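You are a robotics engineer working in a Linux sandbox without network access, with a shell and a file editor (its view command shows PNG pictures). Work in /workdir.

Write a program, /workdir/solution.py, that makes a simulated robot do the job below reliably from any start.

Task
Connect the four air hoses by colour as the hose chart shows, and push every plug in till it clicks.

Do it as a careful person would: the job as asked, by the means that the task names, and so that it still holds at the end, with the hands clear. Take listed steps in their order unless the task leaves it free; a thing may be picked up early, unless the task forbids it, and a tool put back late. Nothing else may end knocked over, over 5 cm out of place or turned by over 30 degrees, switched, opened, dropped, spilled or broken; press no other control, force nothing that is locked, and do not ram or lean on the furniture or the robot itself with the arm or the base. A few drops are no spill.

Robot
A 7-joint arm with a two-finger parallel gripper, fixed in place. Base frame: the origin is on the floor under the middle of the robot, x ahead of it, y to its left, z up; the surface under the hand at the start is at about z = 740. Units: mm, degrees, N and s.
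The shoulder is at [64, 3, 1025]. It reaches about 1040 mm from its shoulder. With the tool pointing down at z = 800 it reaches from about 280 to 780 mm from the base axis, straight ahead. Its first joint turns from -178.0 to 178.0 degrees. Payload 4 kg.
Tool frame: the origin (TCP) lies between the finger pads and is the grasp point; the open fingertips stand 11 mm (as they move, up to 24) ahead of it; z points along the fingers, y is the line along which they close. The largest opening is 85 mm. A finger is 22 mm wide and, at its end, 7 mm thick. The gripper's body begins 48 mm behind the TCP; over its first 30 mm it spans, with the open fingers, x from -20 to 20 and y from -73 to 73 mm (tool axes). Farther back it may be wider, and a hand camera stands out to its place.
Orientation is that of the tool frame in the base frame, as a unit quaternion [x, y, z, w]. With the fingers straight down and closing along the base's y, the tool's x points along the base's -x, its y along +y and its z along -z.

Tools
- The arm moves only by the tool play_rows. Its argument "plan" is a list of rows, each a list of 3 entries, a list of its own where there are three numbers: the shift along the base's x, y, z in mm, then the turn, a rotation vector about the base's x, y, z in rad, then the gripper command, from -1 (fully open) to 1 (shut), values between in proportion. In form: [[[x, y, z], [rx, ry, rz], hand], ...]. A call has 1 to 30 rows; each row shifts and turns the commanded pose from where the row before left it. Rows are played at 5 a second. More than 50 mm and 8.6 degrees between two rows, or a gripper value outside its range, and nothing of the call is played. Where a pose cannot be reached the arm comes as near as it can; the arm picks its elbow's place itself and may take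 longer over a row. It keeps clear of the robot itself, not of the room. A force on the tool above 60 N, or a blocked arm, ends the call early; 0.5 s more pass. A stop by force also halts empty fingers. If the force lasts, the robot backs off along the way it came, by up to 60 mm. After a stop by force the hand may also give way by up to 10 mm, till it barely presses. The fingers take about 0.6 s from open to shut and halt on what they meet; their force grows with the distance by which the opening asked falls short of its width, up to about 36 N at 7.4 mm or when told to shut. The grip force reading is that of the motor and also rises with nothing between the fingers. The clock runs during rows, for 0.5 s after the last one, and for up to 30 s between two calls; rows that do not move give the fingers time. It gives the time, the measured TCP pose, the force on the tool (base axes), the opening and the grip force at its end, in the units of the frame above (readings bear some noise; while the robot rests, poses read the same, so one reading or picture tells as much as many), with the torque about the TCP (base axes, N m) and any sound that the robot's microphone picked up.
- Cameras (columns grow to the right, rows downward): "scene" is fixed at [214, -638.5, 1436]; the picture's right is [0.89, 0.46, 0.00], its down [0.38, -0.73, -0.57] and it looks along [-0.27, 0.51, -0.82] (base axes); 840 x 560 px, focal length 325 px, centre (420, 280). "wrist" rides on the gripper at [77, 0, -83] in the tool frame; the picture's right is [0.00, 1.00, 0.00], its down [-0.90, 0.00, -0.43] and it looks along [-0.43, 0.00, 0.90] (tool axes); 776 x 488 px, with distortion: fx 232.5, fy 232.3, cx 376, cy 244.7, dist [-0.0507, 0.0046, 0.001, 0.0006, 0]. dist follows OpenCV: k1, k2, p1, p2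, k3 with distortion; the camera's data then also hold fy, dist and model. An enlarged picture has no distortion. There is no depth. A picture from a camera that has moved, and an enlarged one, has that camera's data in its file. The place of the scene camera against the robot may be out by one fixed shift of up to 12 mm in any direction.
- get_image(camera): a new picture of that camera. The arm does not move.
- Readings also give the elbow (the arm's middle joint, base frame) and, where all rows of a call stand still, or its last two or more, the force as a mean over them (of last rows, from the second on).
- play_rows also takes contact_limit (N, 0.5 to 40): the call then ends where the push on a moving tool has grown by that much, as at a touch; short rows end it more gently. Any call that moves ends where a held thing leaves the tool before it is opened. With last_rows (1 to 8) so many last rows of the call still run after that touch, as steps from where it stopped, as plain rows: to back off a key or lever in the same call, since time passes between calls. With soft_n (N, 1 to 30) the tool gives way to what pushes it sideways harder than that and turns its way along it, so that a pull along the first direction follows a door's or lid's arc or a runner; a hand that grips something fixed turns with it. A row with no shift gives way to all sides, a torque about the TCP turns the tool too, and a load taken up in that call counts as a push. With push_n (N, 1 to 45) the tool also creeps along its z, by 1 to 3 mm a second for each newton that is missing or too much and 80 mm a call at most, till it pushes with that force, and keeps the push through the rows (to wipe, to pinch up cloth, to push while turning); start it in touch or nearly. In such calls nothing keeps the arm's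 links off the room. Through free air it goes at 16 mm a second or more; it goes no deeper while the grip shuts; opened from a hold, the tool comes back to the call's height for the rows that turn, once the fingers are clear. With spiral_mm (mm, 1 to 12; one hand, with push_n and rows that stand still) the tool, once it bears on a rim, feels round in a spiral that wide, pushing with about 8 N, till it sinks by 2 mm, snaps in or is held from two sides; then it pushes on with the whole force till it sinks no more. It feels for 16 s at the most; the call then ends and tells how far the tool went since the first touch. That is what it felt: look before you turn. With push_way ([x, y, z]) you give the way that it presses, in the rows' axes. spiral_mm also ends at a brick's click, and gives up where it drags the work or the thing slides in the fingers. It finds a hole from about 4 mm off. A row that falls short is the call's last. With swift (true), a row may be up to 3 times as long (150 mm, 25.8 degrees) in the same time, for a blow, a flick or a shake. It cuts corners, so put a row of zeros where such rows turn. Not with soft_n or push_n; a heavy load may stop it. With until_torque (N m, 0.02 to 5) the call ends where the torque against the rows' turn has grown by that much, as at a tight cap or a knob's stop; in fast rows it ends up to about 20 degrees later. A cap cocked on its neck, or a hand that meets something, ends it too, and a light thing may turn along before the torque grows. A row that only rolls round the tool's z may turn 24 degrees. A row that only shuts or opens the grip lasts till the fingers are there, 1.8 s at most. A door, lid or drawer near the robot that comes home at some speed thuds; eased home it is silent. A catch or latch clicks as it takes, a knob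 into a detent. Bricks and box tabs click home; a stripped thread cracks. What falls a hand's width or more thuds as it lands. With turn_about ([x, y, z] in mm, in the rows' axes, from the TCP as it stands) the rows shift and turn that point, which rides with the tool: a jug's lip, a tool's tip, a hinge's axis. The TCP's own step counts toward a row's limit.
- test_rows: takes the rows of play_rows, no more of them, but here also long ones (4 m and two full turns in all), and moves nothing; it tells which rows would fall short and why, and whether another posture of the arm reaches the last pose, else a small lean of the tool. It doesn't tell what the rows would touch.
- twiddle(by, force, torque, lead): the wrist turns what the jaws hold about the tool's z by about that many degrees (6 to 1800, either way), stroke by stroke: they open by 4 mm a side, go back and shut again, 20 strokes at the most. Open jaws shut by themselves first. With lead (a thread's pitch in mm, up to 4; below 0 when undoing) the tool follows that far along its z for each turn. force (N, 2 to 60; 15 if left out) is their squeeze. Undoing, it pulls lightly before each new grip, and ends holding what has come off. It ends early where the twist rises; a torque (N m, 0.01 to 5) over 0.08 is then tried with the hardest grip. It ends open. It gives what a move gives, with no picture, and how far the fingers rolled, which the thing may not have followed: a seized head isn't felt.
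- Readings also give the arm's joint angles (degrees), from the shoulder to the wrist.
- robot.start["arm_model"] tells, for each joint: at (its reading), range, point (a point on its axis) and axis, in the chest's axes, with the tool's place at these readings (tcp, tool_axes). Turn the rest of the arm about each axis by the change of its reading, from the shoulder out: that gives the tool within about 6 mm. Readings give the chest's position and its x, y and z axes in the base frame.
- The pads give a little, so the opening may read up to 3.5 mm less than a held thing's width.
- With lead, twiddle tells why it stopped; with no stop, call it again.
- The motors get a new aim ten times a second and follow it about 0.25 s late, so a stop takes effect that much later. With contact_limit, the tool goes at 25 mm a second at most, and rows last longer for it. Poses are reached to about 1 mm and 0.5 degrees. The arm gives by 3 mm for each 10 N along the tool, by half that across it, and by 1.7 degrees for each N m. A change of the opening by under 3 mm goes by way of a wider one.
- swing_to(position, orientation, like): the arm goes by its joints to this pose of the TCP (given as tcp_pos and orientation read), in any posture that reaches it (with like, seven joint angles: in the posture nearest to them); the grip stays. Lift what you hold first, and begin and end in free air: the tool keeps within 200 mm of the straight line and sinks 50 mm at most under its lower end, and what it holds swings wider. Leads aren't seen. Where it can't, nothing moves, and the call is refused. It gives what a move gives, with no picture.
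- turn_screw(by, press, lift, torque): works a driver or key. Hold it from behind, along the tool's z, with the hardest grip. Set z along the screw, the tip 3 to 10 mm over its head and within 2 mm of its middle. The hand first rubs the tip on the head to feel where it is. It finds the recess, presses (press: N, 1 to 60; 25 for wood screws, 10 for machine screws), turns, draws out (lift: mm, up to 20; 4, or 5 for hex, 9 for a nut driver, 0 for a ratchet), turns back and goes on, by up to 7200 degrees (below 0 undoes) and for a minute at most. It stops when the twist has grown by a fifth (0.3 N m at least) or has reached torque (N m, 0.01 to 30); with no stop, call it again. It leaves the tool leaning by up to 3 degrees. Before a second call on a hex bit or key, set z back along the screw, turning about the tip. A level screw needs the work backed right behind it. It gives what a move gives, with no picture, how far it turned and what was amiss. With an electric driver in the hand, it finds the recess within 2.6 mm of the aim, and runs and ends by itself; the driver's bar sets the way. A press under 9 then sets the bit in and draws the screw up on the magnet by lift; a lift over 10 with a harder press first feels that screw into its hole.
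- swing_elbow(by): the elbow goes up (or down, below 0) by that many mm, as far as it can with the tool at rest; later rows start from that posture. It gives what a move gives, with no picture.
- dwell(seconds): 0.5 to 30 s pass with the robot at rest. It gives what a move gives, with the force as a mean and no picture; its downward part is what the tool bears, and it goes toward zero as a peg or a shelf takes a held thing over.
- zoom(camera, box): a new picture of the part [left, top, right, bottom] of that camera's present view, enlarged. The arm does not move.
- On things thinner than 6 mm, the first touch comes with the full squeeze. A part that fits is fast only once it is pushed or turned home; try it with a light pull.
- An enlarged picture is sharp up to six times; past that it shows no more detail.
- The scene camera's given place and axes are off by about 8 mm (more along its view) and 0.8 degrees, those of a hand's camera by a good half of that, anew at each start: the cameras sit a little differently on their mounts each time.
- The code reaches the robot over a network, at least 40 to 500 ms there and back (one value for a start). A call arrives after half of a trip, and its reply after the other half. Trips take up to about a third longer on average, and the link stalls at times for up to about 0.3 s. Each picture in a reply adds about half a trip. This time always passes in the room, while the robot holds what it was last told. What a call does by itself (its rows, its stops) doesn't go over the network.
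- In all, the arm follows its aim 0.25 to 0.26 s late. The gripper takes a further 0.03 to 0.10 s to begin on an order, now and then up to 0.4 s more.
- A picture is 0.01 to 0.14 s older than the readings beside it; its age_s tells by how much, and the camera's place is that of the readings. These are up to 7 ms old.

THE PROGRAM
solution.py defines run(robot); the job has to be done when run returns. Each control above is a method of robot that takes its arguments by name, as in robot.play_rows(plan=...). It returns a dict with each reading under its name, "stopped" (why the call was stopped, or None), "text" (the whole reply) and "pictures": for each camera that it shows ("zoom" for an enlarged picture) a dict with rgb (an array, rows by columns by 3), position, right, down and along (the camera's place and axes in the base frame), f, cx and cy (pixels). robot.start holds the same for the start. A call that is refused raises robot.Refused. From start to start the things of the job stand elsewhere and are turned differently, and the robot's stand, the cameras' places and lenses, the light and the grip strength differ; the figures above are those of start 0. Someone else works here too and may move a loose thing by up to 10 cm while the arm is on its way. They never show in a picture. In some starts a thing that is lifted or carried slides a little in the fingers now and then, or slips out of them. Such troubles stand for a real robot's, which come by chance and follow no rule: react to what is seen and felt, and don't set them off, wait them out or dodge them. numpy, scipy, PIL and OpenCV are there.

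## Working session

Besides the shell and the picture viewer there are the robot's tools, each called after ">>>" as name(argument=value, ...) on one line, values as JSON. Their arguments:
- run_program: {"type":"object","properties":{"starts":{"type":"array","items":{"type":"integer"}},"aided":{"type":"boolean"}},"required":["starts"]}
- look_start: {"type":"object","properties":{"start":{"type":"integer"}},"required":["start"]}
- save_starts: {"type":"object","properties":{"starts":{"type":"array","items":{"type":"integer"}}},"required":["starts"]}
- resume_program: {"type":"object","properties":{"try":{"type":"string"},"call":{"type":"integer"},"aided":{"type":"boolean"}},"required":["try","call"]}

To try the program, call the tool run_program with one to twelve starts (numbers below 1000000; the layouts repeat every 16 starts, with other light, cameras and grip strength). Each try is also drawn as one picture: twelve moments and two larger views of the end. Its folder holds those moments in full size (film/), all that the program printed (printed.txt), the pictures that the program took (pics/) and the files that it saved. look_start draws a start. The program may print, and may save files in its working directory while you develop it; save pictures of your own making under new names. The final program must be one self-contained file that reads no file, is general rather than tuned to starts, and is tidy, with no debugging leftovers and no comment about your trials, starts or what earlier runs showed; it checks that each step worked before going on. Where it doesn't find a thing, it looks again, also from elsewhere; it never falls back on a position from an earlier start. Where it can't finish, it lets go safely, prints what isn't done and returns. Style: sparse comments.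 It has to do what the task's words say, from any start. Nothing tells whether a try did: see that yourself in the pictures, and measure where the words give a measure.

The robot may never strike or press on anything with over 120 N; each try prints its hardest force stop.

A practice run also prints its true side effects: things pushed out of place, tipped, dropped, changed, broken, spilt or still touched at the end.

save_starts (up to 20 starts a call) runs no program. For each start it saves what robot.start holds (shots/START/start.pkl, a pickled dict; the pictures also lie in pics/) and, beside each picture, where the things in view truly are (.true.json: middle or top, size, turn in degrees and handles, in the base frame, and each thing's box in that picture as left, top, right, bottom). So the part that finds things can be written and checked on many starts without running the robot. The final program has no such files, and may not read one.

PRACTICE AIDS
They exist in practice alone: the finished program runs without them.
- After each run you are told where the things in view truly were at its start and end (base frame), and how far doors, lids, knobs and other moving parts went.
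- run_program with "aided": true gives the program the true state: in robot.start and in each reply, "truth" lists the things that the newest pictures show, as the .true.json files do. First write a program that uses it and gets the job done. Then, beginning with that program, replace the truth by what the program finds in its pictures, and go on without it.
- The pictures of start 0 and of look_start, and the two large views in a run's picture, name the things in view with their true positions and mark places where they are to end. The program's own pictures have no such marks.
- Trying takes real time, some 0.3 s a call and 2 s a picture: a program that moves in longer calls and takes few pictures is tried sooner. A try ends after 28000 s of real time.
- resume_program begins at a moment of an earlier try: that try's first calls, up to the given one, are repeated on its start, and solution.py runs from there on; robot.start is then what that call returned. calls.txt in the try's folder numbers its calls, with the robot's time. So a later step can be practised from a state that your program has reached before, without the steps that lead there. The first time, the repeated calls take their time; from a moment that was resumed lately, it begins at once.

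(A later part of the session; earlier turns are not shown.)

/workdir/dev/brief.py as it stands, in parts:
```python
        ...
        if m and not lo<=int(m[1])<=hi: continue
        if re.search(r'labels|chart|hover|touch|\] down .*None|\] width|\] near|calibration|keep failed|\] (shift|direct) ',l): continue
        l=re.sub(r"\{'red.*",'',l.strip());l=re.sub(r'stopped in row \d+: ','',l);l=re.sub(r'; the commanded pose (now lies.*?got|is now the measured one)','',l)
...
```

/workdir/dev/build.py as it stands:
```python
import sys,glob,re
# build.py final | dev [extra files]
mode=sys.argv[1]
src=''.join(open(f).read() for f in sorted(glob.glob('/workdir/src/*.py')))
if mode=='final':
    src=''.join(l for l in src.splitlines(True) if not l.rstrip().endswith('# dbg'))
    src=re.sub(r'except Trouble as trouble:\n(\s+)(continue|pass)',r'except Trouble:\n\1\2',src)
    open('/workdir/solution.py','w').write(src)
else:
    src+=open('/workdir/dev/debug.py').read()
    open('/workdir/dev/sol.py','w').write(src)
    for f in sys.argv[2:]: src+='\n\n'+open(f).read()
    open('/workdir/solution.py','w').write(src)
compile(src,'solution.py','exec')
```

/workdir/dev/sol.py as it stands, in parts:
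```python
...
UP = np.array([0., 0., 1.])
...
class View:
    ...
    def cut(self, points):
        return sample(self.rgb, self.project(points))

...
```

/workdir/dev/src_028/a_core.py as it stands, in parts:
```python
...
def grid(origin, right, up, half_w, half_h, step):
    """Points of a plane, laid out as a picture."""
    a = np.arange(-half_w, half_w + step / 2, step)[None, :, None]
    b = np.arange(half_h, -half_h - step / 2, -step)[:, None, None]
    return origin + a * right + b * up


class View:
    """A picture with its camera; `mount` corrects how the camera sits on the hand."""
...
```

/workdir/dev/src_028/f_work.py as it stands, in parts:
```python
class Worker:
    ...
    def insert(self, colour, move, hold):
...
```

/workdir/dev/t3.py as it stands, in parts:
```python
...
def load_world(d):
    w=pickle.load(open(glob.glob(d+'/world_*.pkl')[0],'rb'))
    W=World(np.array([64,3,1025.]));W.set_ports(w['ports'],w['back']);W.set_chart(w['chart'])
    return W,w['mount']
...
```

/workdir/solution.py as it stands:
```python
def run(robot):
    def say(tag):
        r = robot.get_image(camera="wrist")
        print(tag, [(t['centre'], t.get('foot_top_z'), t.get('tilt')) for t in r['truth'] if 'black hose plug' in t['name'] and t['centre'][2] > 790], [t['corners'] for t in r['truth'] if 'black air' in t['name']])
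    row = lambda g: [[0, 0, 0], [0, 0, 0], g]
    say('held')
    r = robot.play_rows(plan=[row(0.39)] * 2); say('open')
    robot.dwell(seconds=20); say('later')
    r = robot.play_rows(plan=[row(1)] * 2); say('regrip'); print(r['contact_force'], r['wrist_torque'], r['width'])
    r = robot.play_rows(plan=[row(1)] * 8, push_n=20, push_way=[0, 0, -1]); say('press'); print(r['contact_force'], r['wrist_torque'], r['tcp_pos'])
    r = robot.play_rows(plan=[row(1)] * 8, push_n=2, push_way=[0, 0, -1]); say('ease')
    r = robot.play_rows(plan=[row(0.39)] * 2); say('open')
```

```bash
cd /workdir && sed -n '455,522p' runs/028_start126/trace.txt | grep -vE "zoom|get_image" | sed -E "s/\{'plan': ([0-9]+)[^}]*\}/\1/; s/\[[- 0-9]+\] \{/{/" | cut -c1-130
```

```text
456 892 play_rows 2 926.8 [487.6, -347.1, 1032.5] [0.0, 0.2, -0.9] 28.4 {'mean force': '[0.15, 0.01, 0.18]'}
457 894 swing_to {} 930.0 [518.6, -283.0, 955.8] [-0.2, 0.5, 0.2] 28.4 {}
458 895 swing_to {} 933.1 [563.2, -207.0, 896.4] [0.6, 0.0, 0.3] 28.4 {}
459 897 play_rows 6 937.6 [564.2, -208.7, 799.2] [0.8, 0.5, -0.6] 28.4 {}
461 898 play_rows 1 939.2 [563.3, -207.7, 779.5] [-0.4, 0.4, -0.8] 28.4 {}
462 898 play_rows 1 940.0 [563.9, -208.9, 781.5] [-0.4, 1.1, 0.2] 28.4 {}
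463 899 play_rows 5 941.5 [563.8, -207.0, 766.8] [0.1, -0.6, 0.2] 28.4 {}
464 900 play_rows 2 942.9 [563.7, -206.8, 766.5] [0.2, 0.7, -0.4] 16.0 {'mean force': '[0.07, 0.01, 0.1]'}
465 907 play_rows 6 947.5 [564.2, -208.3, 864.2] [0.7, -0.7, -0.1] 16.0 {}
466 916 play_rows 6 953.8 [508.8, -272.8, 955.7] [0.1, -0.7, -0.3] 16.0 {}
467 918 swing_to {} 955.8 [509.2, -270.7, 956.8] [0.2, -0.4, -0.5] 16.0 {}
468 927 play_rows 4 962.4 [419.7, -376.7, 997.7] [-0.8, -0.9, -0.8] 16.0 {}
469 936 play_rows 4 968.9 [351.9, -448.8, 910.7] [0.8, 0.2, -0.9] 16.0 {}
470 943 play_rows 2 972.2 [354.6, -449.7, 845.2] [-0.1, 0.8, -0.3] 16.0 {}
471 944 swing_to {} 973.0 [355.4, -450.6, 843.0] [-0.7, 0.2, -0.6] 16.0 {}
473 949 play_rows 9 975.4 [356.1, -449.5, 830.9] [2.2, -0.3, -1.1] 16.0 {'stopped in row 8': 'the force on the tool changed by as 
474 960 play_rows 8 985.0 [357.9, -449.4, 820.6] [1.5, -0.9, -0.4] 16.0 {'mean force': '[1.02, 0.26, 7.9]', 'the tool went since '
475 963 play_rows 8 987.2 [357.8, -450.7, 818.4] [-2.5, 5.0, 20.5] 16.0 {'mean force': '[-1.51, 3.72, 16.47]'}
476 964 play_rows 8 989.4 [357.8, -451.0, 818.8] [0.4, -3.0, 1.0] 16.0 {'mean force': '[0.26, -2.32, 3.6]'}
477 965 play_rows 2 990.5 [358.0, -449.1, 817.9] [0.7, -1.1, -0.2] 26.1 {'mean force': '[0.33, -0.7, 0.25]'}
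478 969 play_rows 5 997.4 [358.5, -415.7, 955.2] [-0.2, 0.9, 0.2] 26.1 {}
479 971 play_rows 3 1002.6 [361.2, -415.4, 1068.8] [0.1, 0.5, -0.6] 26.1 {}
480 973 swing_to {} 1007.3 [254.0, -561.0, 1071.4] [0.8, -0.3, 0.1] 26.1 {}
484 977 swing_to {} 1010.2 [260.8, -489.0, 1087.2] [-0.4, 0.6, -0.4] 26.1 {}
488 982 swing_to {} 1013.7 [362.0, -549.9, 1071.2] [0.7, -0.7, -0.5] 26.1 {}
492 989 play_rows 2 1018.3 [362.1, -549.7, 1071.8] [0.1, 1.0, -0.1] 28.6 {'mean force': '[-0.07, -0.01, 0.02]'}
493 990 swing_to {} 1022.0 [291.4, -844.2, 1230.9] [0.7, 0.5, -0.1] 28.6 {}
494 992 swing_to {} 1025.6 [455.9, -832.0, 1161.6] [-0.3, -0.1, -0.3] 28.6 {}
495 993 swing_to {} 1029.2 [245.8, -605.9, 897.0] [0.2, 0.1, 0.4] 28.6 {}
496 994 play_rows 3 1033.8 [247.1, -605.9, 794.9] [-0.2, -0.1, -0.4] 28.6 {}
498 996 play_rows 1 1035.3 [245.1, -604.7, 781.7] [0.5, 0.0, -0.4] 28.6 {}
499 997 play_rows 1 1036.0 [245.7, -604.9, 780.4] [1.0, 0.2, -0.2] 28.6 {}
500 997 play_rows 5 1037.6 [245.5, -605.4, 767.2] [0.3, 0.0, -0.4] 28.6 {}
501 998 play_rows 2 1038.8 [246.2, -606.0, 769.9] [1.0, 0.9, 4.8] 14.6 {'mean force': '[0.37, 0.66, 2.65]'}
502 1003 play_rows 4 1043.6 [242.6, -605.7, 863.5] [0.4, 0.1, -0.3] 14.6 {}
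503 1012 play_rows 6 1050.3 [264.9, -581.8, 1002.8] [0.1, -0.2, -0.7] 14.6 {}
504 1019 play_rows 8 1056.7 [354.5, -471.2, 1019.2] [-0.6, -0.4, -1.1] 14.6 {}
505 1028 play_rows 8 1063.2 [424.3, -376.4, 932.2] [-0.1, -0.4, 0.2] 14.6 {}
506 1034 play_rows 3 1067.6 [423.8, -379.4, 837.7] [0.3, 0.1, 0.4] 14.6 {}
507 1035 swing_to {} 1068.5 [424.0, -378.1, 837.7] [-0.1, -0.5, -0.1] 14.6 {}
509 1039 play_rows 10 1071.2 [423.6, -377.8, 823.0] [-2.0, 0.3, -0.4] 14.0 {'stopped in row 10': 'the force on the tool changed by
510 1048 play_rows 8 1079.3 [422.1, -377.7, 811.2] [0.6, -0.1, 0.0] 14.0 {'mean force': '[-2.21, 1.2, 7.51]', 'the tool went since
511 1051 play_rows 8 1081.5 [421.5, -377.6, 810.5] [-4.6, 3.4, 18.9] 14.0 {'mean force': '[-4.26, 2.53, 16.96]'}
512 1053 play_rows 8 1083.7 [421.9, -377.6, 810.9] [-0.4, 0.3, 2.4] 14.0 {'mean force': '[-0.38, 0.21, 4.21]'}
513 1054 play_rows 2 1084.9 [422.2, -377.6, 809.7] [-0.3, 0.0, -0.1] 25.9 {'mean force': '[-0.05, 0.04, 0.48]'}
514 1057 play_rows 5 1091.5 [383.9, -370.5, 925.5] [0.2, 0.7, 0.6] 25.9 {}
515 1059 play_rows 4 1098.0 [380.7, -371.4, 1069.7] [-0.8, 0.6, -0.1] 25.8 {}
516 1061 swing_to {} 1102.2 [478.4, -464.2, 949.0] [-0.7, 0.3, -0.1] 25.8 {}
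517 1063 swing_to {} 1106.4 [488.8, -277.5, 1000.0] [0.7, -0.1, 0.0] 25.8 {}
```

```bash
cd /workdir && sed -i "s/labels|chart|hover/renamed|\\\\] aim |labels|chart|hover/" dev/brief.py && python3 dev/build.py dev && df -h . | tail -1
```

```text
/dev/vda        252G   13G   69G  16% /
```

>>> run_program(starts=[113,115,118,119,121,123,125,133,156,138,128,143])

```text
start 113: the program ran to its end; ended at 1262 s after 645 calls; force stops 0; side effects: none; picture: runs/031_start113/film.png
truly, at the start (base frame, mm): blue air hose middle [546.0, -340.0, 743.0]; blue hose plug middle [431.0, -376.0, 747.0], turned 28.0 degrees; blue hose plug middle [452.0, -416.0, 747.0], turned 28.0 degrees; red air hose middle [513.0, -196.0, 743.0]; red hose plug middle [464.0, -305.0, 747.0], turned 112.0 degrees; red hose plug middle [497.0, -315.0, 747.0], turned 58.0 degrees; green air hose middle [248.0, -724.0, 743.0]; green hose plug middle [247.0, -604.0, 747.0], turned -1.0 degrees; green hose plug middle [292.0, -612.0, 747.0], turned -100.0 degrees; black air hose middle [75.0, -696.0, 743.0]; black hose plug middle [184.0, -644.0, 747.0], turned -50.0 degrees; black hose plug middle [195.0, -688.0, 747.0], turned 80.0 degrees
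truly, at the end (base frame, mm): blue air hose middle [357.0, -521.0, 808.0]; blue hose plug middle [250.0, -505.0, 807.0], turned 80.0 degrees; blue hose plug middle [469.0, -512.0, 807.0], turned 99.0 degrees; red air hose middle [456.0, -464.0, 820.0]; red hose plug middle [381.0, -374.0, 807.0], turned 21.0 degrees; red hose plug middle [427.0, -554.0, 807.0], turned 172.0 degrees; green air hose middle [311.0, -583.0, 817.0]; green hose plug middle [385.0, -597.0, 807.0], turned 9.0 degrees; green hose plug middle [208.0, -548.0, 807.0], turned -40.0 degrees; black air hose middle [400.0, -521.0, 853.0]; black hose plug middle [342.0, -639.0, 807.0], turned 2.0 degrees; black hose plug middle [339.0, -417.0, 807.0], turned -18.0 degrees
Setback: the blue end was held up on its way
Setback: the blue end was held up on its way
Setback: the green end was held up on its way

start 115: the program ran to its end; ended at 1243 s after 501 calls; force stops 0; side effects: none; picture: runs/031_start115/film.png
truly, at the start (base frame, mm): blue air hose middle [711.0, -323.0, 743.0]; blue hose plug middle [596.0, -355.0, 747.0], turned 27.0 degrees; blue hose plug middle [615.0, -396.0, 747.0], turned 27.0 degrees; red air hose middle [598.0, -222.0, 743.0]; red hose plug middle [495.0, -284.0, 747.0], turned 67.0 degrees; red hose plug middle [525.0, -317.0, 747.0], turned 39.0 degrees; green air hose middle [22.0, -701.0, 743.0]; green hose plug middle [127.0, -642.0, 747.0], turned 17.0 degrees; green hose plug middle [141.0, -685.0, 747.0], turned -16.0 degrees; black air hose middle [70.0, -550.0, 743.0]; black hose plug middle [182.0, -505.0, 747.0], turned 9.0 degrees; black hose plug middle [191.0, -549.0, 747.0], turned -23.0 degrees
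truly, at the end (base frame, mm): blue air hose middle [428.0, -472.0, 853.0]; blue hose plug middle [286.0, -470.0, 807.0], turned 140.0 degrees; blue hose plug middle [505.0, -477.0, 807.0], turned -129.0 degrees; red air hose middle [491.0, -422.0, 819.0]; red hose plug middle [416.0, -339.0, 807.0], turned 28.0 degrees; red hose plug middle [462.0, -519.0, 807.0], turned 171.0 degrees; green air hose middle [353.0, -477.0, 830.0]; green hose plug middle [420.0, -561.0, 807.0], turned 43.0 degrees; green hose plug middle [243.0, -512.0, 807.0], turned -20.0 degrees; black air hose middle [435.0, -477.0, 850.0]; black hose plug middle [378.0, -604.0, 807.0], turned 13.0 degrees; black hose plug middle [375.0, -381.0, 807.0], turned 9.0 degrees

start 118: the program ran to its end; ended at 1387 s after 653 calls; force stops 0; side effects: none; picture: runs/031_start118/film.png
truly, at the start (base frame, mm): blue air hose middle [673.0, -286.0, 743.0]; blue hose plug middle [559.0, -326.0, 747.0], turned 31.0 degrees; blue hose plug middle [582.0, -365.0, 747.0], turned 30.0 degrees; red air hose middle [504.0, -93.0, 743.0]; red hose plug middle [428.0, -187.0, 747.0], turned 88.0 degrees; red hose plug middle [468.0, -208.0, 747.0], turned 60.0 degrees; green air hose middle [11.0, -604.0, 743.0]; green hose plug middle [116.0, -545.0, 747.0], turned 17.0 degrees; green hose plug middle [130.0, -588.0, 747.0], turned -16.0 degrees; black air hose middle [195.0, -732.0, 743.0]; black hose plug middle [237.0, -619.0, 747.0], turned 57.0 degrees; black hose plug middle [275.0, -642.0, 747.0], turned 24.0 degrees
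truly, at the end (base frame, mm): blue air hose middle [398.0, -430.0, 855.0]; blue hose plug middle [505.0, -406.0, 807.0], turned 50.0 degrees; blue hose plug middle [286.0, -399.0, 807.0], turned 129.0 degrees; red air hose middle [484.0, -357.0, 807.0]; red hose plug middle [417.0, -268.0, 807.0], turned 20.0 degrees; red hose plug middle [463.0, -448.0, 807.0], turned 177.0 degrees; green air hose middle [355.0, -412.0, 831.0]; green hose plug middle [420.0, -491.0, 807.0], turned 52.0 degrees; green hose plug middle [243.0, -441.0, 807.0], turned -74.0 degrees; black air hose middle [433.0, -414.0, 846.0]; black hose plug middle [378.0, -533.0, 807.0], turned 28.0 degrees; black hose plug middle [374.0, -310.0, 807.0], turned -54.0 degrees
Pressing the plug in port 4 again.
Pressing the plug in port D again.

start 119: the program ran to its end; ended at 1137 s after 560 calls; force stops 0; side effects: none; picture: runs/031_start119/film.png
truly, at the start (base frame, mm): blue air hose middle [718.0, -207.0, 743.0]; blue hose plug middle [600.0, -230.0, 747.0], turned 23.0 degrees; blue hose plug middle [616.0, -272.0, 747.0], turned 22.0 degrees; red air hose middle [508.0, -71.0, 743.0]; red hose plug middle [389.0, -86.0, 747.0], turned 44.0 degrees; red hose plug middle [403.0, -129.0, 747.0], turned 16.0 degrees; green air hose middle [17.0, -561.0, 743.0]; green hose plug middle [92.0, -467.0, 747.0], turned 39.0 degrees; green hose plug middle [121.0, -502.0, 747.0], turned 6.0 degrees; black air hose middle [209.0, -671.0, 743.0]; black hose plug middle [235.0, -554.0, 747.0], turned 65.0 degrees; black hose plug middle [276.0, -572.0, 747.0], turned 32.0 degrees
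truly, at the end (base frame, mm): blue air hose middle [392.0, -382.0, 851.0]; blue hose plug middle [504.0, -336.0, 808.0], turned 90.0 degrees; blue hose plug middle [285.0, -329.0, 808.0], turned 150.0 degrees; red air hose middle [480.0, -287.0, 804.0]; red hose plug middle [416.0, -197.0, 807.0], turned 4.0 degrees; red hose plug middle [462.0, -378.0, 807.0], turned 175.0 degrees; green air hose middle [353.0, -340.0, 822.0]; green hose plug middle [420.0, -420.0, 807.0], turned 52.0 degrees; green hose plug middle [243.0, -371.0, 807.0], turned -33.0 degrees; black air hose middle [409.0, -345.0, 835.0]; black hose plug middle [377.0, -462.0, 807.0], turned 31.0 degrees; black hose plug middle [375.0, -239.0, 807.0], turned -37.0 degrees
Setback: the red end was held up on its way
Setback: a hose lies right beside the red plug

start 121: the program ran to its end; ended at 1126 s after 531 calls; force stops 0; side effects: none; picture: runs/031_start121/film.png
truly, at the start (base frame, mm): blue air hose middle [679.0, -107.0, 743.0]; blue hose plug middle [597.0, -195.0, 747.0], turned 59.0 degrees; blue hose plug middle [635.0, -219.0, 747.0], turned 58.0 degrees; red air hose middle [573.0, -147.0, 743.0]; red hose plug middle [522.0, -252.0, 747.0], turned 80.0 degrees; red hose plug middle [563.0, -270.0, 747.0], turned 96.0 degrees; green air hose middle [31.0, -493.0, 743.0]; green hose plug middle [141.0, -443.0, 747.0], turned -24.0 degrees; green hose plug middle [151.0, -487.0, 747.0], turned -30.0 degrees; black air hose middle [159.0, -669.0, 743.0]; black hose plug middle [246.0, -586.0, 747.0], turned 31.0 degrees; black hose plug middle [270.0, -624.0, 747.0], turned -2.0 degrees
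truly, at the end (base frame, mm): blue air hose middle [427.0, -426.0, 865.0]; blue hose plug middle [540.0, -371.0, 807.0], turned 54.0 degrees; blue hose plug middle [321.0, -364.0, 807.0], turned 130.0 degrees; red air hose middle [520.0, -311.0, 807.0]; red hose plug middle [452.0, -233.0, 807.0], turned 38.0 degrees; red hose plug middle [498.0, -413.0, 807.0], turned 170.0 degrees; green air hose middle [372.0, -485.0, 819.0]; green hose plug middle [279.0, -406.0, 807.0], turned 49.0 degrees; green hose plug middle [455.0, -455.0, 807.0], turned -42.0 degrees; black air hose middle [428.0, -391.0, 854.0]; black hose plug middle [413.0, -498.0, 807.0], turned 20.0 degrees; black hose plug middle [409.0, -275.0, 807.0], turned -38.0 degrees

start 123: the program ran to its end; ended at 1904 s after 944 calls; force stops 0; side effects: none; picture: runs/031_start123/film.png
truly, at the start (base frame, mm): blue air hose middle [708.0, -149.0, 743.0]; blue hose plug middle [620.0, -231.0, 747.0], turned 55.0 degrees; blue hose plug middle [656.0, -258.0, 747.0], turned 54.0 degrees; red air hose middle [657.0, -57.0, 743.0]; red hose plug middle [577.0, -147.0, 747.0], turned 85.0 degrees; red hose plug middle [616.0, -170.0, 747.0], turned 57.0 degrees; green air hose middle [150.0, -504.0, 743.0]; green hose plug middle [256.0, -447.0, 747.0], turned 15.0 degrees; green hose plug middle [270.0, -490.0, 747.0], turned -17.0 degrees; black air hose middle [200.0, -629.0, 743.0]; black hose plug middle [307.0, -575.0, 747.0], turned 14.0 degrees; black hose plug middle [320.0, -618.0, 747.0], turned -19.0 degrees
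truly, at the end (base frame, mm): blue air hose middle [522.0, -356.0, 834.0]; blue hose plug middle [392.0, -363.0, 807.0], turned 31.0 degrees; blue hose plug middle [611.0, -371.0, 807.0], turned -139.0 degrees; red air hose middle [590.0, -303.0, 813.0]; red hose plug middle [523.0, -233.0, 807.0], turned 69.0 degrees; red hose plug middle [569.0, -414.0, 807.0], turned -58.0 degrees; green air hose middle [433.0, -489.0, 826.0]; green hose plug middle [349.0, -406.0, 807.0], turned 32.0 degrees; green hose plug middle [526.0, -456.0, 807.0], turned -83.0 degrees; black air hose middle [542.0, -377.0, 854.0]; black hose plug middle [484.0, -498.0, 807.0], turned 21.0 degrees; black hose plug middle [480.0, -275.0, 807.0], turned 9.0 degrees; hose chart middle [596.0, -679.0, 873.0], turned -145.0 degrees
Setback: the red plug did not click into port 2
Setback: the red plug did not click into port 2
Setback: the red plug did not click into port 2
Setback: a hose lies right beside the blue plug
Pressing the plug in port 2 again.
Pressing the plug in port A again.

start 125: the program ran to its end; ended at 1354 s after 605 calls; force stops 0; side effects: none; picture: runs/031_start125/film.png
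truly, at the start (base frame, mm): blue air hose middle [787.0, -276.0, 743.0]; blue hose plug middle [673.0, -313.0, 747.0], turned 30.0 degrees; blue hose plug middle [694.0, -352.0, 747.0], turned 29.0 degrees; red air hose middle [559.0, -110.0, 743.0]; red hose plug middle [448.0, -156.0, 747.0], turned 59.0 degrees; red hose plug middle [473.0, -194.0, 747.0], turned 31.0 degrees; green air hose middle [30.0, -568.0, 743.0]; green hose plug middle [121.0, -490.0, 747.0], turned 28.0 degrees; green hose plug middle [144.0, -529.0, 747.0], turned -5.0 degrees; black air hose middle [276.0, -719.0, 743.0]; black hose plug middle [337.0, -615.0, 747.0], turned 47.0 degrees; black hose plug middle [371.0, -645.0, 747.0], turned 14.0 degrees
truly, at the end (base frame, mm): blue air hose middle [429.0, -484.0, 843.0]; blue hose plug middle [321.0, -434.0, 807.0], turned 12.0 degrees; blue hose plug middle [540.0, -441.0, 807.0], turned 92.0 degrees; red air hose middle [526.0, -385.0, 809.0]; red hose plug middle [452.0, -303.0, 807.0], turned 30.0 degrees; red hose plug middle [498.0, -484.0, 807.0], turned -175.0 degrees; green air hose middle [368.0, -547.0, 806.0]; green hose plug middle [279.0, -476.0, 807.0], turned 65.0 degrees; green hose plug middle [455.0, -527.0, 807.0], turned -52.0 degrees; black air hose middle [462.0, -451.0, 831.0]; black hose plug middle [413.0, -569.0, 807.0], turned 104.0 degrees; black hose plug middle [410.0, -346.0, 807.0], turned -120.0 degrees
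Pressing the plug in port 4 again.

start 133: the program ran to its end; ended at 1950 s after 907 calls; force stops 0; side effects: none; picture: runs/031_start133/film.png
truly, at the start (base frame, mm): blue air hose middle [537.0, 265.0, 743.0]; blue hose plug middle [545.0, 144.0, 747.0], turned 91.0 degrees; blue hose plug middle [588.0, 156.0, 747.0], turned 114.0 degrees; red air hose middle [457.0, 209.0, 743.0]; red hose plug middle [391.0, 109.0, 747.0], turned 94.0 degrees; red hose plug middle [432.0, 91.0, 747.0], turned 62.0 degrees; green air hose middle [508.0, -375.0, 743.0]; green hose plug middle [424.0, -302.0, 747.0], turned 70.0 degrees; green hose plug middle [453.0, -260.0, 747.0], turned 105.0 degrees; black air hose middle [482.0, -481.0, 743.0]; black hose plug middle [440.0, -367.0, 747.0], turned 54.0 degrees; black hose plug middle [498.0, -359.0, 747.0], turned -82.0 degrees
truly, at the end (base frame, mm): blue air hose middle [432.0, -74.0, 833.0]; blue hose plug middle [544.0, -29.0, 807.0], turned -102.0 degrees; blue hose plug middle [384.0, -180.0, 807.0], turned 1.0 degrees; red air hose middle [490.0, -20.0, 807.0]; red hose plug middle [384.0, 5.0, 807.0], turned 13.0 degrees; red hose plug middle [544.0, -90.0, 807.0], turned -139.0 degrees; green air hose middle [444.0, -171.0, 835.0]; green hose plug middle [544.0, -150.0, 807.0], turned 170.0 degrees; green hose plug middle [384.0, -240.0, 807.0], turned 151.0 degrees; black air hose middle [443.0, -141.0, 840.0]; black hose plug middle [544.0, -210.0, 807.0], turned 130.0 degrees; black hose plug middle [384.0, -55.0, 807.0], turned -34.0 degrees; hose chart middle [733.0, -226.0, 873.0], turned -104.0 degrees
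Setback: the blue plug did not click into port 1
Setback: the blue plug did not click into port 1
Setback: the blue plug did not click into port 1
Setback: the black end was held up on its way
Pressing the plug in port 4 again.
Pressing the plug in port C again.

start 156: the program ran to its end; ended at 1625 s after 769 calls; force stops 0; side effects: none; picture: runs/031_start156/film.png
truly, at the start (base frame, mm): blue air hose middle [872.0, -208.0, 743.0]; blue hose plug middle [772.0, -275.0, 747.0], turned 46.0 degrees; blue hose plug middle [804.0, -307.0, 747.0], turned 45.0 degrees; red air hose middle [749.0, -59.0, 743.0]; red hose plug middle [669.0, -150.0, 747.0], turned 85.0 degrees; red hose plug middle [708.0, -173.0, 747.0], turned 57.0 degrees; green air hose middle [209.0, -552.0, 743.0]; green hose plug middle [239.0, -435.0, 747.0], turned 63.0 degrees; green hose plug middle [280.0, -454.0, 747.0], turned 30.0 degrees; black air hose middle [288.0, -724.0, 743.0]; black hose plug middle [360.0, -628.0, 747.0], turned 40.0 degrees; black hose plug middle [390.0, -661.0, 747.0], turned 8.0 degrees
truly, at the end (base frame, mm): blue air hose middle [540.0, -420.0, 830.0]; blue hose plug middle [427.0, -399.0, 807.0], turned 170.0 degrees; blue hose plug middle [646.0, -406.0, 807.0], turned -138.0 degrees; red air hose middle [523.0, -382.0, 837.0]; red hose plug middle [604.0, -448.0, 807.0], turned 57.0 degrees; red hose plug middle [558.0, -268.0, 807.0], turned 131.0 degrees; green air hose middle [484.0, -512.0, 813.0]; green hose plug middle [385.0, -441.0, 807.0], turned 60.0 degrees; green hose plug middle [561.0, -491.0, 807.0], turned 23.0 degrees; black air hose middle [577.0, -417.0, 852.0]; black hose plug middle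 [519.0, -533.0, 807.0], turned 23.0 degrees; black hose plug middle [516.0, -311.0, 807.0], turned -68.0 degrees; hose chart middle [689.0, -636.0, 873.0], turned -137.0 degrees
Setback: the blue end slipped in the fingers
Setback: the blue end slipped in the fingers
Setback: the blue plug did not click into port 1
Pressing the plug in port 4 again.

start 138: the program ran to its end; ended at 1325 s after 598 calls; force stops 0; side effects: none; picture: runs/031_start138/film.png
truly, at the start (base frame, mm): blue air hose middle [804.0, -292.0, 743.0]; blue hose plug middle [687.0, -323.0, 747.0], turned 27.0 degrees; blue hose plug middle [707.0, -363.0, 747.0], turned 26.0 degrees; red air hose middle [680.0, -121.0, 743.0]; red hose plug middle [592.0, -203.0, 747.0], turned 79.0 degrees; red hose plug middle [628.0, -229.0, 747.0], turned 51.0 degrees; green air hose middle [191.0, -509.0, 743.0]; green hose plug middle [268.0, -416.0, 747.0], turned 38.0 degrees; green hose plug middle [296.0, -451.0, 747.0], turned 5.0 degrees; black air hose middle [324.0, -717.0, 743.0]; black hose plug middle [365.0, -604.0, 747.0], turned 57.0 degrees; black hose plug middle [404.0, -627.0, 747.0], turned 24.0 degrees
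truly, at the end (base frame, mm): blue air hose middle [500.0, -498.0, 841.0]; blue hose plug middle [611.0, -441.0, 807.0], turned -20.0 degrees; blue hose plug middle [392.0, -434.0, 807.0], turned 63.0 degrees; red air hose middle [495.0, -418.0, 822.0]; red hose plug middle [568.0, -484.0, 807.0], turned 60.0 degrees; red hose plug middle [523.0, -304.0, 807.0], turned 141.0 degrees; green air hose middle [465.0, -447.0, 839.0]; green hose plug middle [526.0, -526.0, 807.0], turned 32.0 degrees; green hose plug middle [349.0, -477.0, 807.0], turned -71.0 degrees; black air hose middle [475.0, -483.0, 843.0]; black hose plug middle [484.0, -569.0, 807.0], turned 11.0 degrees; black hose plug middle [480.0, -346.0, 807.0], turned -99.0 degrees
Setback: a hose lies right beside the black plug
Pressing the plug in port 1 again.

start 128: the program ran to its end; ended at 1205 s after 563 calls; force stops 0; side effects: none; picture: runs/031_start128/film.png
truly, at the start (base frame, mm): blue air hose middle [580.0, -82.0, 743.0]; blue hose plug middle [516.0, -185.0, 747.0], turned 56.0 degrees; blue hose plug middle [558.0, -201.0, 747.0], turned 77.0 degrees; red air hose middle [586.0, -14.0, 744.0]; red hose plug middle [480.0, -72.0, 747.0], turned 113.0 degrees; red hose plug middle [509.0, -107.0, 747.0], turned -156.0 degrees; green air hose middle [99.0, -559.0, 743.0]; green hose plug middle [89.0, -439.0, 747.0], turned 92.0 degrees; green hose plug middle [133.0, -444.0, 747.0], turned 29.0 degrees; black air hose middle [150.0, -646.0, 752.0]; black hose plug middle [185.0, -531.0, 747.0], turned 160.0 degrees; black hose plug middle [217.0, -548.0, 747.0], turned 151.0 degrees
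truly, at the end (base frame, mm): blue air hose middle [383.0, -385.0, 835.0]; blue hose plug middle [505.0, -335.0, 807.0], turned 33.0 degrees; blue hose plug middle [285.0, -328.0, 807.0], turned 93.0 degrees; red air hose middle [481.0, -287.0, 806.0]; red hose plug middle [416.0, -198.0, 807.0], turned 0.0 degrees; red hose plug middle [463.0, -378.0, 807.0], turned 169.0 degrees; green air hose middle [345.0, -443.0, 818.0]; green hose plug middle [243.0, -371.0, 807.0], turned 63.0 degrees; green hose plug middle [420.0, -420.0, 807.0], turned 25.0 degrees; black air hose middle [420.0, -348.0, 855.0]; black hose plug middle [374.0, -240.0, 807.0], turned 77.0 degrees; black hose plug middle [378.0, -463.0, 807.0], turned -21.0 degrees
Setback: the blue end was held up on its way
Setback: the blue end was held up on its way
Setback: the black end slipped in the fingers
Pressing the plug in port A again.

start 143: the program ran to its end; ended at 4057 s after 1708 calls; force stops 0; side effects: none; picture: runs/031_start143/film.png
truly, at the start (base frame, mm): blue air hose middle [713.0, -291.0, 743.0]; blue hose plug middle [593.0, -296.0, 747.0], turned 14.0 degrees; blue hose plug middle [603.0, -340.0, 747.0], turned 13.0 degrees; red air hose middle [532.0, -104.0, 743.0]; red hose plug middle [447.0, -189.0, 747.0], turned 81.0 degrees; red hose plug middle [484.0, -214.0, 747.0], turned 53.0 degrees; green air hose middle [224.0, -645.0, 744.0]; green hose plug middle [221.0, -525.0, 747.0], turned 154.0 degrees; green hose plug middle [265.0, -532.0, 747.0], turned 174.0 degrees; black air hose middle [257.0, -717.0, 744.0]; black hose plug middle [363.0, -660.0, 747.0], turned -150.0 degrees; black hose plug middle [377.0, -703.0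, 747.0], turned 24.0 degrees; hose chart middle [649.0, -658.0, 873.0], turned -131.0 degrees
truly, at the end (base frame, mm): blue air hose middle [462.0, -414.0, 829.0]; blue hose plug middle [540.0, -441.0, 807.0], turned 38.0 degrees; blue hose plug middle [321.0, -434.0, 807.0], turned -53.0 degrees; red air hose middle [518.0, -389.0, 814.0]; red hose plug middle [452.0, -304.0, 807.0], turned 41.0 degrees; red hose plug middle [498.0, -484.0, 807.0], turned 171.0 degrees; green air hose middle [297.0, -528.0, 783.0]; green hose plug middle [158.0, -625.0, 751.0], turned -39.0 degrees; green hose plug middle [454.0, -526.0, 808.0], turned 60.0 degrees; black air hose middle [449.0, -452.0, 829.0]; black hose plug middle [413.0, -569.0, 807.0], turned -139.0 degrees; black hose plug middle [409.0, -346.0, 807.0], turned -59.0 degrees
Setback: the fingers met something beside the plug
Setback: the green end was held up on its way
Setback: the green end was held up on its way
Setback: the green end was held up on its way
Setback: the green end was held up on its way
Setback: the green end was held up on its way
Setback: a hose lies right beside the green plug
Setback: the green end was held up on its way
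Setback: the green end was held up on its way
Setback: a hose lies right beside the green plug
Setback: the green end was held up on its way
Setback: the green end was held up on its way
Setback: the green end was held up on its way
Setback: the green end was held up on its way
Setback: the green end was held up on its way
Setback: the green end was held up on its way
Setback: the green end was held up on its way
Setback: the green end was held up on its way
Pressing the plug in port C again.
Setback: the green end was held up on its way
Setback: the green end was held up on its way
Setback: the green end was held up on its way
Setback: the green end was held up on its way
Setback: the green end was held up on its way
Setback: the green end was held up on its way
Setback: the green end was held up on its way
Setback: the green end was held up on its way
Setback: the green end was held up on its way
Setback: the green end was held up on its way
Setback: the green end was held up on its way
Setback: the green end was held up on its way
Not done: the green hose is not plugged into port D.
```

```bash
cd /workdir; python3 dev/brief.py runs/031_start143:0-1000 | cut -c1-150; python3 dev/brief.py runs/031_start119:330-9999; ls runs/031_start143/film; cat dev/pk.py
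```

```text
== runs/031_start143
[60] P black - 4.03 15/1 from (281,31,7|155|0.72) to (359,-179,17|165)
[87] P red - 0.43 0/1 from (-121,-201,7|12|0.75) to (-181,-179,17|15)
[135] P red 2 2.93 45/1 from (-179,-179,7|17|0.78) to (60,1,91|-55) OK
[168] P red - 2.57 0/-1 lead 92.0 from (-66,-110,7|-97) to (-118,-122,17|-165)
[211] P red - 3.04 0/1 lead 92.0 from (-103,-55,7|-110) to (-118,-122,17|-165)
[240] P red A 2.14 55/1 from (-192,-182,7|-128|0.74) to (-34,-160,91|-125) OK
[277] P green - 3.46 30/1 from (260,-126,7|-159|0.77) to (319,-59,17|135)
[306] P green - 0.41 0/1 from (287,-165,7|-159|0.55) to (359,-219,17|-165)
[313] down [-0.25 0.02 7.21]  ! fingers met something beside the plug
[330] P green - 3.23 0/-1 from (287,-165,7|-159|0.76) to (399,-219,17|-165) ~1 ~1 ~1 ~2 ~1 ~1 ! green end was held up on its way
[364] P green - 6.71 0/-1 from (288,-165,7|-163|0.74) to (319,-219,17|-135)
[392] P green - 3.46 0/1 from (309,-51,7|169|0.77) to (359,-99,17|45)
[442] P green 3 9.65 55/1 from (357,-91,7|96|0.70) to (120,1,91|-15) OK
[476] P green D 5.01 45/-1 from (302,-226,7|-56|0.74) to (211,-158,91|-65) ~2 ~4 ~3 ! green end was held up on its way
[505] P green D 6.55 22/-1 from (337,-241,7|-92|0.61) to (211,-158,91|-15) ~4 ! green end was held up on its way
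[534] P green - 3.03 30/1 from (337,-241,7|-93|0.65) to (319,-59,17|15)
[566] P green D 4.81 35/1 from (317,-69,7|16|0.66) to (211,-158,91|-155) ~3 ! green end was held up on its way
[594] P green - 3.08 0/1 from (317,-69,9|30|0.73) to (359,-59,17|-15) ~3 ! green end was held up on its way
[625] P green D 10.61 22/-1 from (316,-67,7|31|0.75) to (211,-158,91|-65)
[634] TROUBLE a hose lies right beside the green plug
[647] P blue 1 5.72 10/-1 from (-151,-70,7|-36|0.76) to (0,0,91|-165) OK
[686] P black - 7.49 0/-1 from (314,-180,7|-98|0.73) to (359,-179,17|-75)
[716] P black 4 7.27 22/-1 from (360,-176,7|-75|0.72) to (180,2,90|-65) OK
[751] P blue - 1.24 -45/1 from (-101,-34,7|-132|0.71) to (-181,-179,17|-135)
[777] P blue C 6.92 10/-1 from (-168,-170,7|-132|0.77) to (151,-158,90|-65)
[785] down [-1.61 -0.81 -1.33]  OK
[815] P black - 2.99 30/1 from (291,114,7|91|0.68) to (399,21,17|15)
[846] P black B 10.63 45/1 from (404,28,7|32|0.68) to (26,-160,90|-45) OK
[899] CHECK 2:-0.22/3 A:-0.18/3 3:0.15/3 1:0.35/3 4:-0.35/2 C:0.52/3 B:0.28/3
[912] P green - 3.1 25/1 lead 62.0 from (286,-100,24|77,-29) to (317,-88,17|-15) ~1 ~2 ~3 ~2 ~3 ~3 ! green end was held up on its way
[943] P green - 2.4 0/1 lead 92.0 from (281,-124,42|53,-8) to (297,-76,17|15) ~2 ~2 ~2 ~3 ~3 ~3 ! green end was held up on its way
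[974] P green D 7.69 22/-1 from (320,-83,7|34|0.73) to (211,-158,91|-65)
[983] TROUBLE a hose lies right beside the green plug
[995] P green - 3.93 0/1 lead 112.0 from (270,-148,46|45,5) to (284,-80,17|15)
== runs/031_start119
[337] P green D 2.68 22/1 from (294,-108,7|-5|0.77) to (210,-160,90|-45) OK
[371] P blue 1 5.43 22/-1 from (-142,-7,7|-23|0.78) to (-0,0,90|-165) OK
[409] P black 4 2.99 22/-1 from (347,-35,7|-158|0.71) to (180,0,91|-15) OK
[446] P blue - 0.67 0/1 from (-92,29,7|-109|0.78) to (-181,-140,17|-135)
[472] P blue C 4.43 55/1 from (-181,-141,7|-133|0.81) to (150,-160,91|-165) OK
[507] P black B 4.58 45/1 from (295,8,7|-30|0.68) to (26,-160,91|-25) OK
[560] CHECK 2:-0.57/3 A:-0.05/3 3:-0.27/3 D:0.07/3 1:0.19/1 4:-0.02/3 C:0.55/3 B:0.43/3
00_0s.png
01_80s.png
02_170s.png
03_425s.png
04_742s.png
05_1023s.png
06_1404s.png
07_1929s.png
08_2502s.png
09_3087s.png
10_3614s.png
11_4057s.png
import pickle,cv2,numpy as np,glob,sys
# pk.py cols width dir:call[:kind] ... : pictures kept just before these calls
cols,w=int(sys.argv[1]),int(sys.argv[2]);ims=[]
for a in sys.argv[3:]:
    d,n,kind=(a+':near').split(':')[:3]
    f=max((f for f in glob.glob('runs/%s/%s_*.pkl'%(d,kind)) if int(f.split('_')[-1][:-4])<=int(n)),key=lambda f:int(f.split('_')[-1][:-4]))
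    d=pickle.load(open(f,'rb'))
    for im in ([d] if isinstance(d,np.ndarray) else d if isinstance(d,list) else [d['view'][0]['rgb']] if 'view' in d else [v[0]['rgb'] for v in d['views']]):
        im=cv2.resize(im[...,::-1],(w,w*488//776),interpolation=cv2.INTER_AREA).copy();cv2.putText(im,f[5:-4],(4,16),0,0.5,(255,0,255),1);ims.append(im)
while len(ims)%cols: ims.append(ims[0]*0)
cv2.imwrite('dev/t.png',np.vstack([np.hstack(ims[i:i+cols]) for i in range(0,len(ims),cols)]))
```

```bash
cd /workdir && cat dev/top.py | head -30; python3 - <<'EOF'
import pickle,cv2,numpy as np,sys,os
os.environ['OFFLINE']='1'
sys.path.insert(0,'dev')
from t3 import *
d='runs/031_start143'
W,mount=load_world(d)
ims=[]
for n in (476,505,566):
    k=pickle.load(open(f'{d}/inspect_{n}.pkl','rb'))
    for p,h in k['views']:
        v=View(p,h,mount)
        c=W.ports['D']+W.right*20+W.back*30-UP*40
        ims.append(v.cut(grid(c,W.right,W.back,170,150,0.7)))
cv2.imwrite('dev/t.png',np.vstack([np.hstack(ims[i:i+3]) for i in range(0,9,3)])[...,::-1])
EOF
sed -n '476,500p;566,584p' runs/031_start143/trace.txt | grep -vE "zoom|get_image" | sed -E "s/\{'plan': ([0-9]+)[^}]*\}/\1/; s/\[[- 0-9]+\] \{/{/" | cut -c1-110
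```

```text
import sys; sys.path.insert(0,'/workdir/dev')
from t3 import *
# top.py cols files... : first view of each inspect, rectified
cols=int(sys.argv[1]);ims=[]
for f in sys.argv[2:]:
    W,d,views,close=load_inspect(f)
    u=(d['place']-W.middle)@W.right
    c=flat(W.middle)+UP*(W.table+8)+W.right*np.clip(u*0.5,-140,140)
    im=views[0].cut(grid(c,W.right,W.back,320,215,1.22))[:350,:524].copy()
    cv2.putText(im,f.split('/')[-2][4:]+' '+f[-7:-4],(3,14),0,0.5,(255,0,255),1)
    ims.append(im)
while len(ims)%cols:ims.append(np.zeros_like(ims[0]))
cv2.imwrite('/workdir/dev/t.png',np.vstack([np.hstack(ims[i:i+cols]) for i in range(0,len(ims),cols)])[...,::-1])
477 1083 play_rows 2 1086.0 [314.8, -448.8, 1012.4] [0.0, 0.2, 1.1] 27.3 {'mean force': '[0.33, -0.02, -0.08]'
478 1085 swing_to {} 1089.7 [248.9, -476.1, 950.3] [-0.3, 0.6, 0.7] 27.3 {}
479 1087 swing_to {} 1093.3 [179.6, -496.0, 897.1] [0.8, -0.1, -0.2] 27.3 {}
480 1089 play_rows 8 1098.5 [180.8, -496.1, 795.2] [-0.4, -0.4, -0.7] 27.3 {}
482 1092 play_rows 1 1100.8 [179.0, -496.7, 779.5] [-0.4, -0.3, 0.3] 27.3 {}
483 1094 play_rows 5 1102.8 [179.8, -495.4, 765.8] [0.0, 0.3, -0.7] 27.3 {}
484 1095 play_rows 2 1104.3 [180.6, -495.3, 766.7] [0.3, -0.3, 0.7] 15.9 {'mean force': '[0.31, -0.14, 0.74]'}
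485 1102 play_rows 6 1108.6 [179.4, -496.0, 846.3] [1.0, 0.7, -0.7] 15.9 {}
486 1108 play_rows 8 1113.3 [202.8, -489.7, 918.6] [0.2, -0.2, -1.6] 15.9 {'stopped in row 8': 'the force on t
487 1113 play_rows 7 1116.2 [217.0, -483.3, 934.8] [-0.2, 0.2, -4.4] 13.9 {'stopped in row 5': 'the force on t
488 1120 play_rows 8 1121.4 [181.3, -494.8, 846.8] [0.4, -0.5, 0.6] 13.9 {}
489 1126 play_rows 5 1125.4 [178.6, -495.7, 777.9] [-1.3, 0.1, 3.2] 13.9 {'stopped in row 5': 'the force on th
490 1128 play_rows 2 1127.0 [178.4, -495.1, 777.0] [0.0, -0.4, -0.4] 47.7 {'mean force': '[-0.24, 0.31, 0.67]'
491 1131 play_rows 4 1133.3 [179.7, -494.7, 912.7] [0.0, -0.1, 0.2] 47.7 {}
492 1133 play_rows 4 1139.8 [178.8, -497.5, 1055.0] [0.2, -0.5, -0.2] 47.7 {}
493 1134 play_rows 2 1141.4 [178.9, -497.4, 1054.5] [0.3, 0.5, -0.1] 27.6 {'mean force': '[-0.08, 0.08, 0.07]'
494 1135 swing_to {} 1144.0 [197.0, -472.0, 1014.7] [-0.5, 1.0, 0.2] 27.6 {}
498 1142 swing_to {} 1148.9 [208.2, -413.2, 1008.1] [0.4, 0.6, 0.5] 27.6 {}
567 1297 play_rows 2 1307.2 [359.6, -544.6, 1018.0] [-0.6, -0.5, 0.9] 27.6 {'mean force': '[0.01, 0.02, 0.0]'}
568 1299 swing_to {} 1311.7 [594.4, -652.4, 1100.7] [0.0, 0.1, -0.4] 27.6 {}
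569 1300 swing_to {} 1316.4 [272.1, -603.3, 896.5] [0.2, -0.7, 0.3] 27.6 {}
570 1302 play_rows 3 1321.3 [272.4, -604.2, 797.0] [0.1, -0.5, 0.0] 27.6 {}
572 1305 play_rows 1 1323.6 [272.1, -602.3, 781.2] [0.3, 0.1, -0.4] 27.6 {}
573 1306 play_rows 5 1325.6 [270.4, -601.8, 767.4] [0.3, 0.4, -0.3] 27.6 {}
574 1307 play_rows 2 1327.3 [270.5, -601.8, 767.7] [0.0, 0.2, 0.6] 16.2 {'mean force': '[0.06, -0.09, 0.33]'}
575 1314 play_rows 4 1332.5 [275.5, -604.0, 870.3] [-0.5, 0.8, -0.1] 16.2 {}
576 1317 play_rows 5 1335.0 [270.9, -602.3, 898.9] [0.3, 1.7, -2.9] 16.2 {'stopped in row 2': 'the force on th
577 1324 play_rows 4 1340.8 [268.7, -603.3, 776.6] [-0.2, -0.3, -0.5] 16.2 {}
578 1326 play_rows 5 1342.8 [272.1, -601.6, 769.8] [-0.5, -0.2, 0.1] 16.2 {}
579 1327 play_rows 2 1344.5 [272.0, -601.5, 769.7] [0.8, 0.1, -0.7] 48.5 {'mean force': '[0.13, 0.03, 0.01]'}
580 1331 play_rows 4 1351.0 [273.5, -600.4, 907.2] [-0.8, 0.7, 0.5] 48.5 {}
581 1333 play_rows 4 1357.7 [269.6, -602.4, 1053.1] [0.1, 0.7, 0.1] 48.5 {}
582 1334 play_rows 2 1359.3 [269.5, -602.4, 1052.8] [0.4, 0.2, 0.2] 27.8 {'mean force': '[0.01, -0.06, -0.07]'
583 1335 swing_to {} 1361.5 [307.9, -550.9, 1021.0] [0.1, 0.2, 1.1] 27.8 {}
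```

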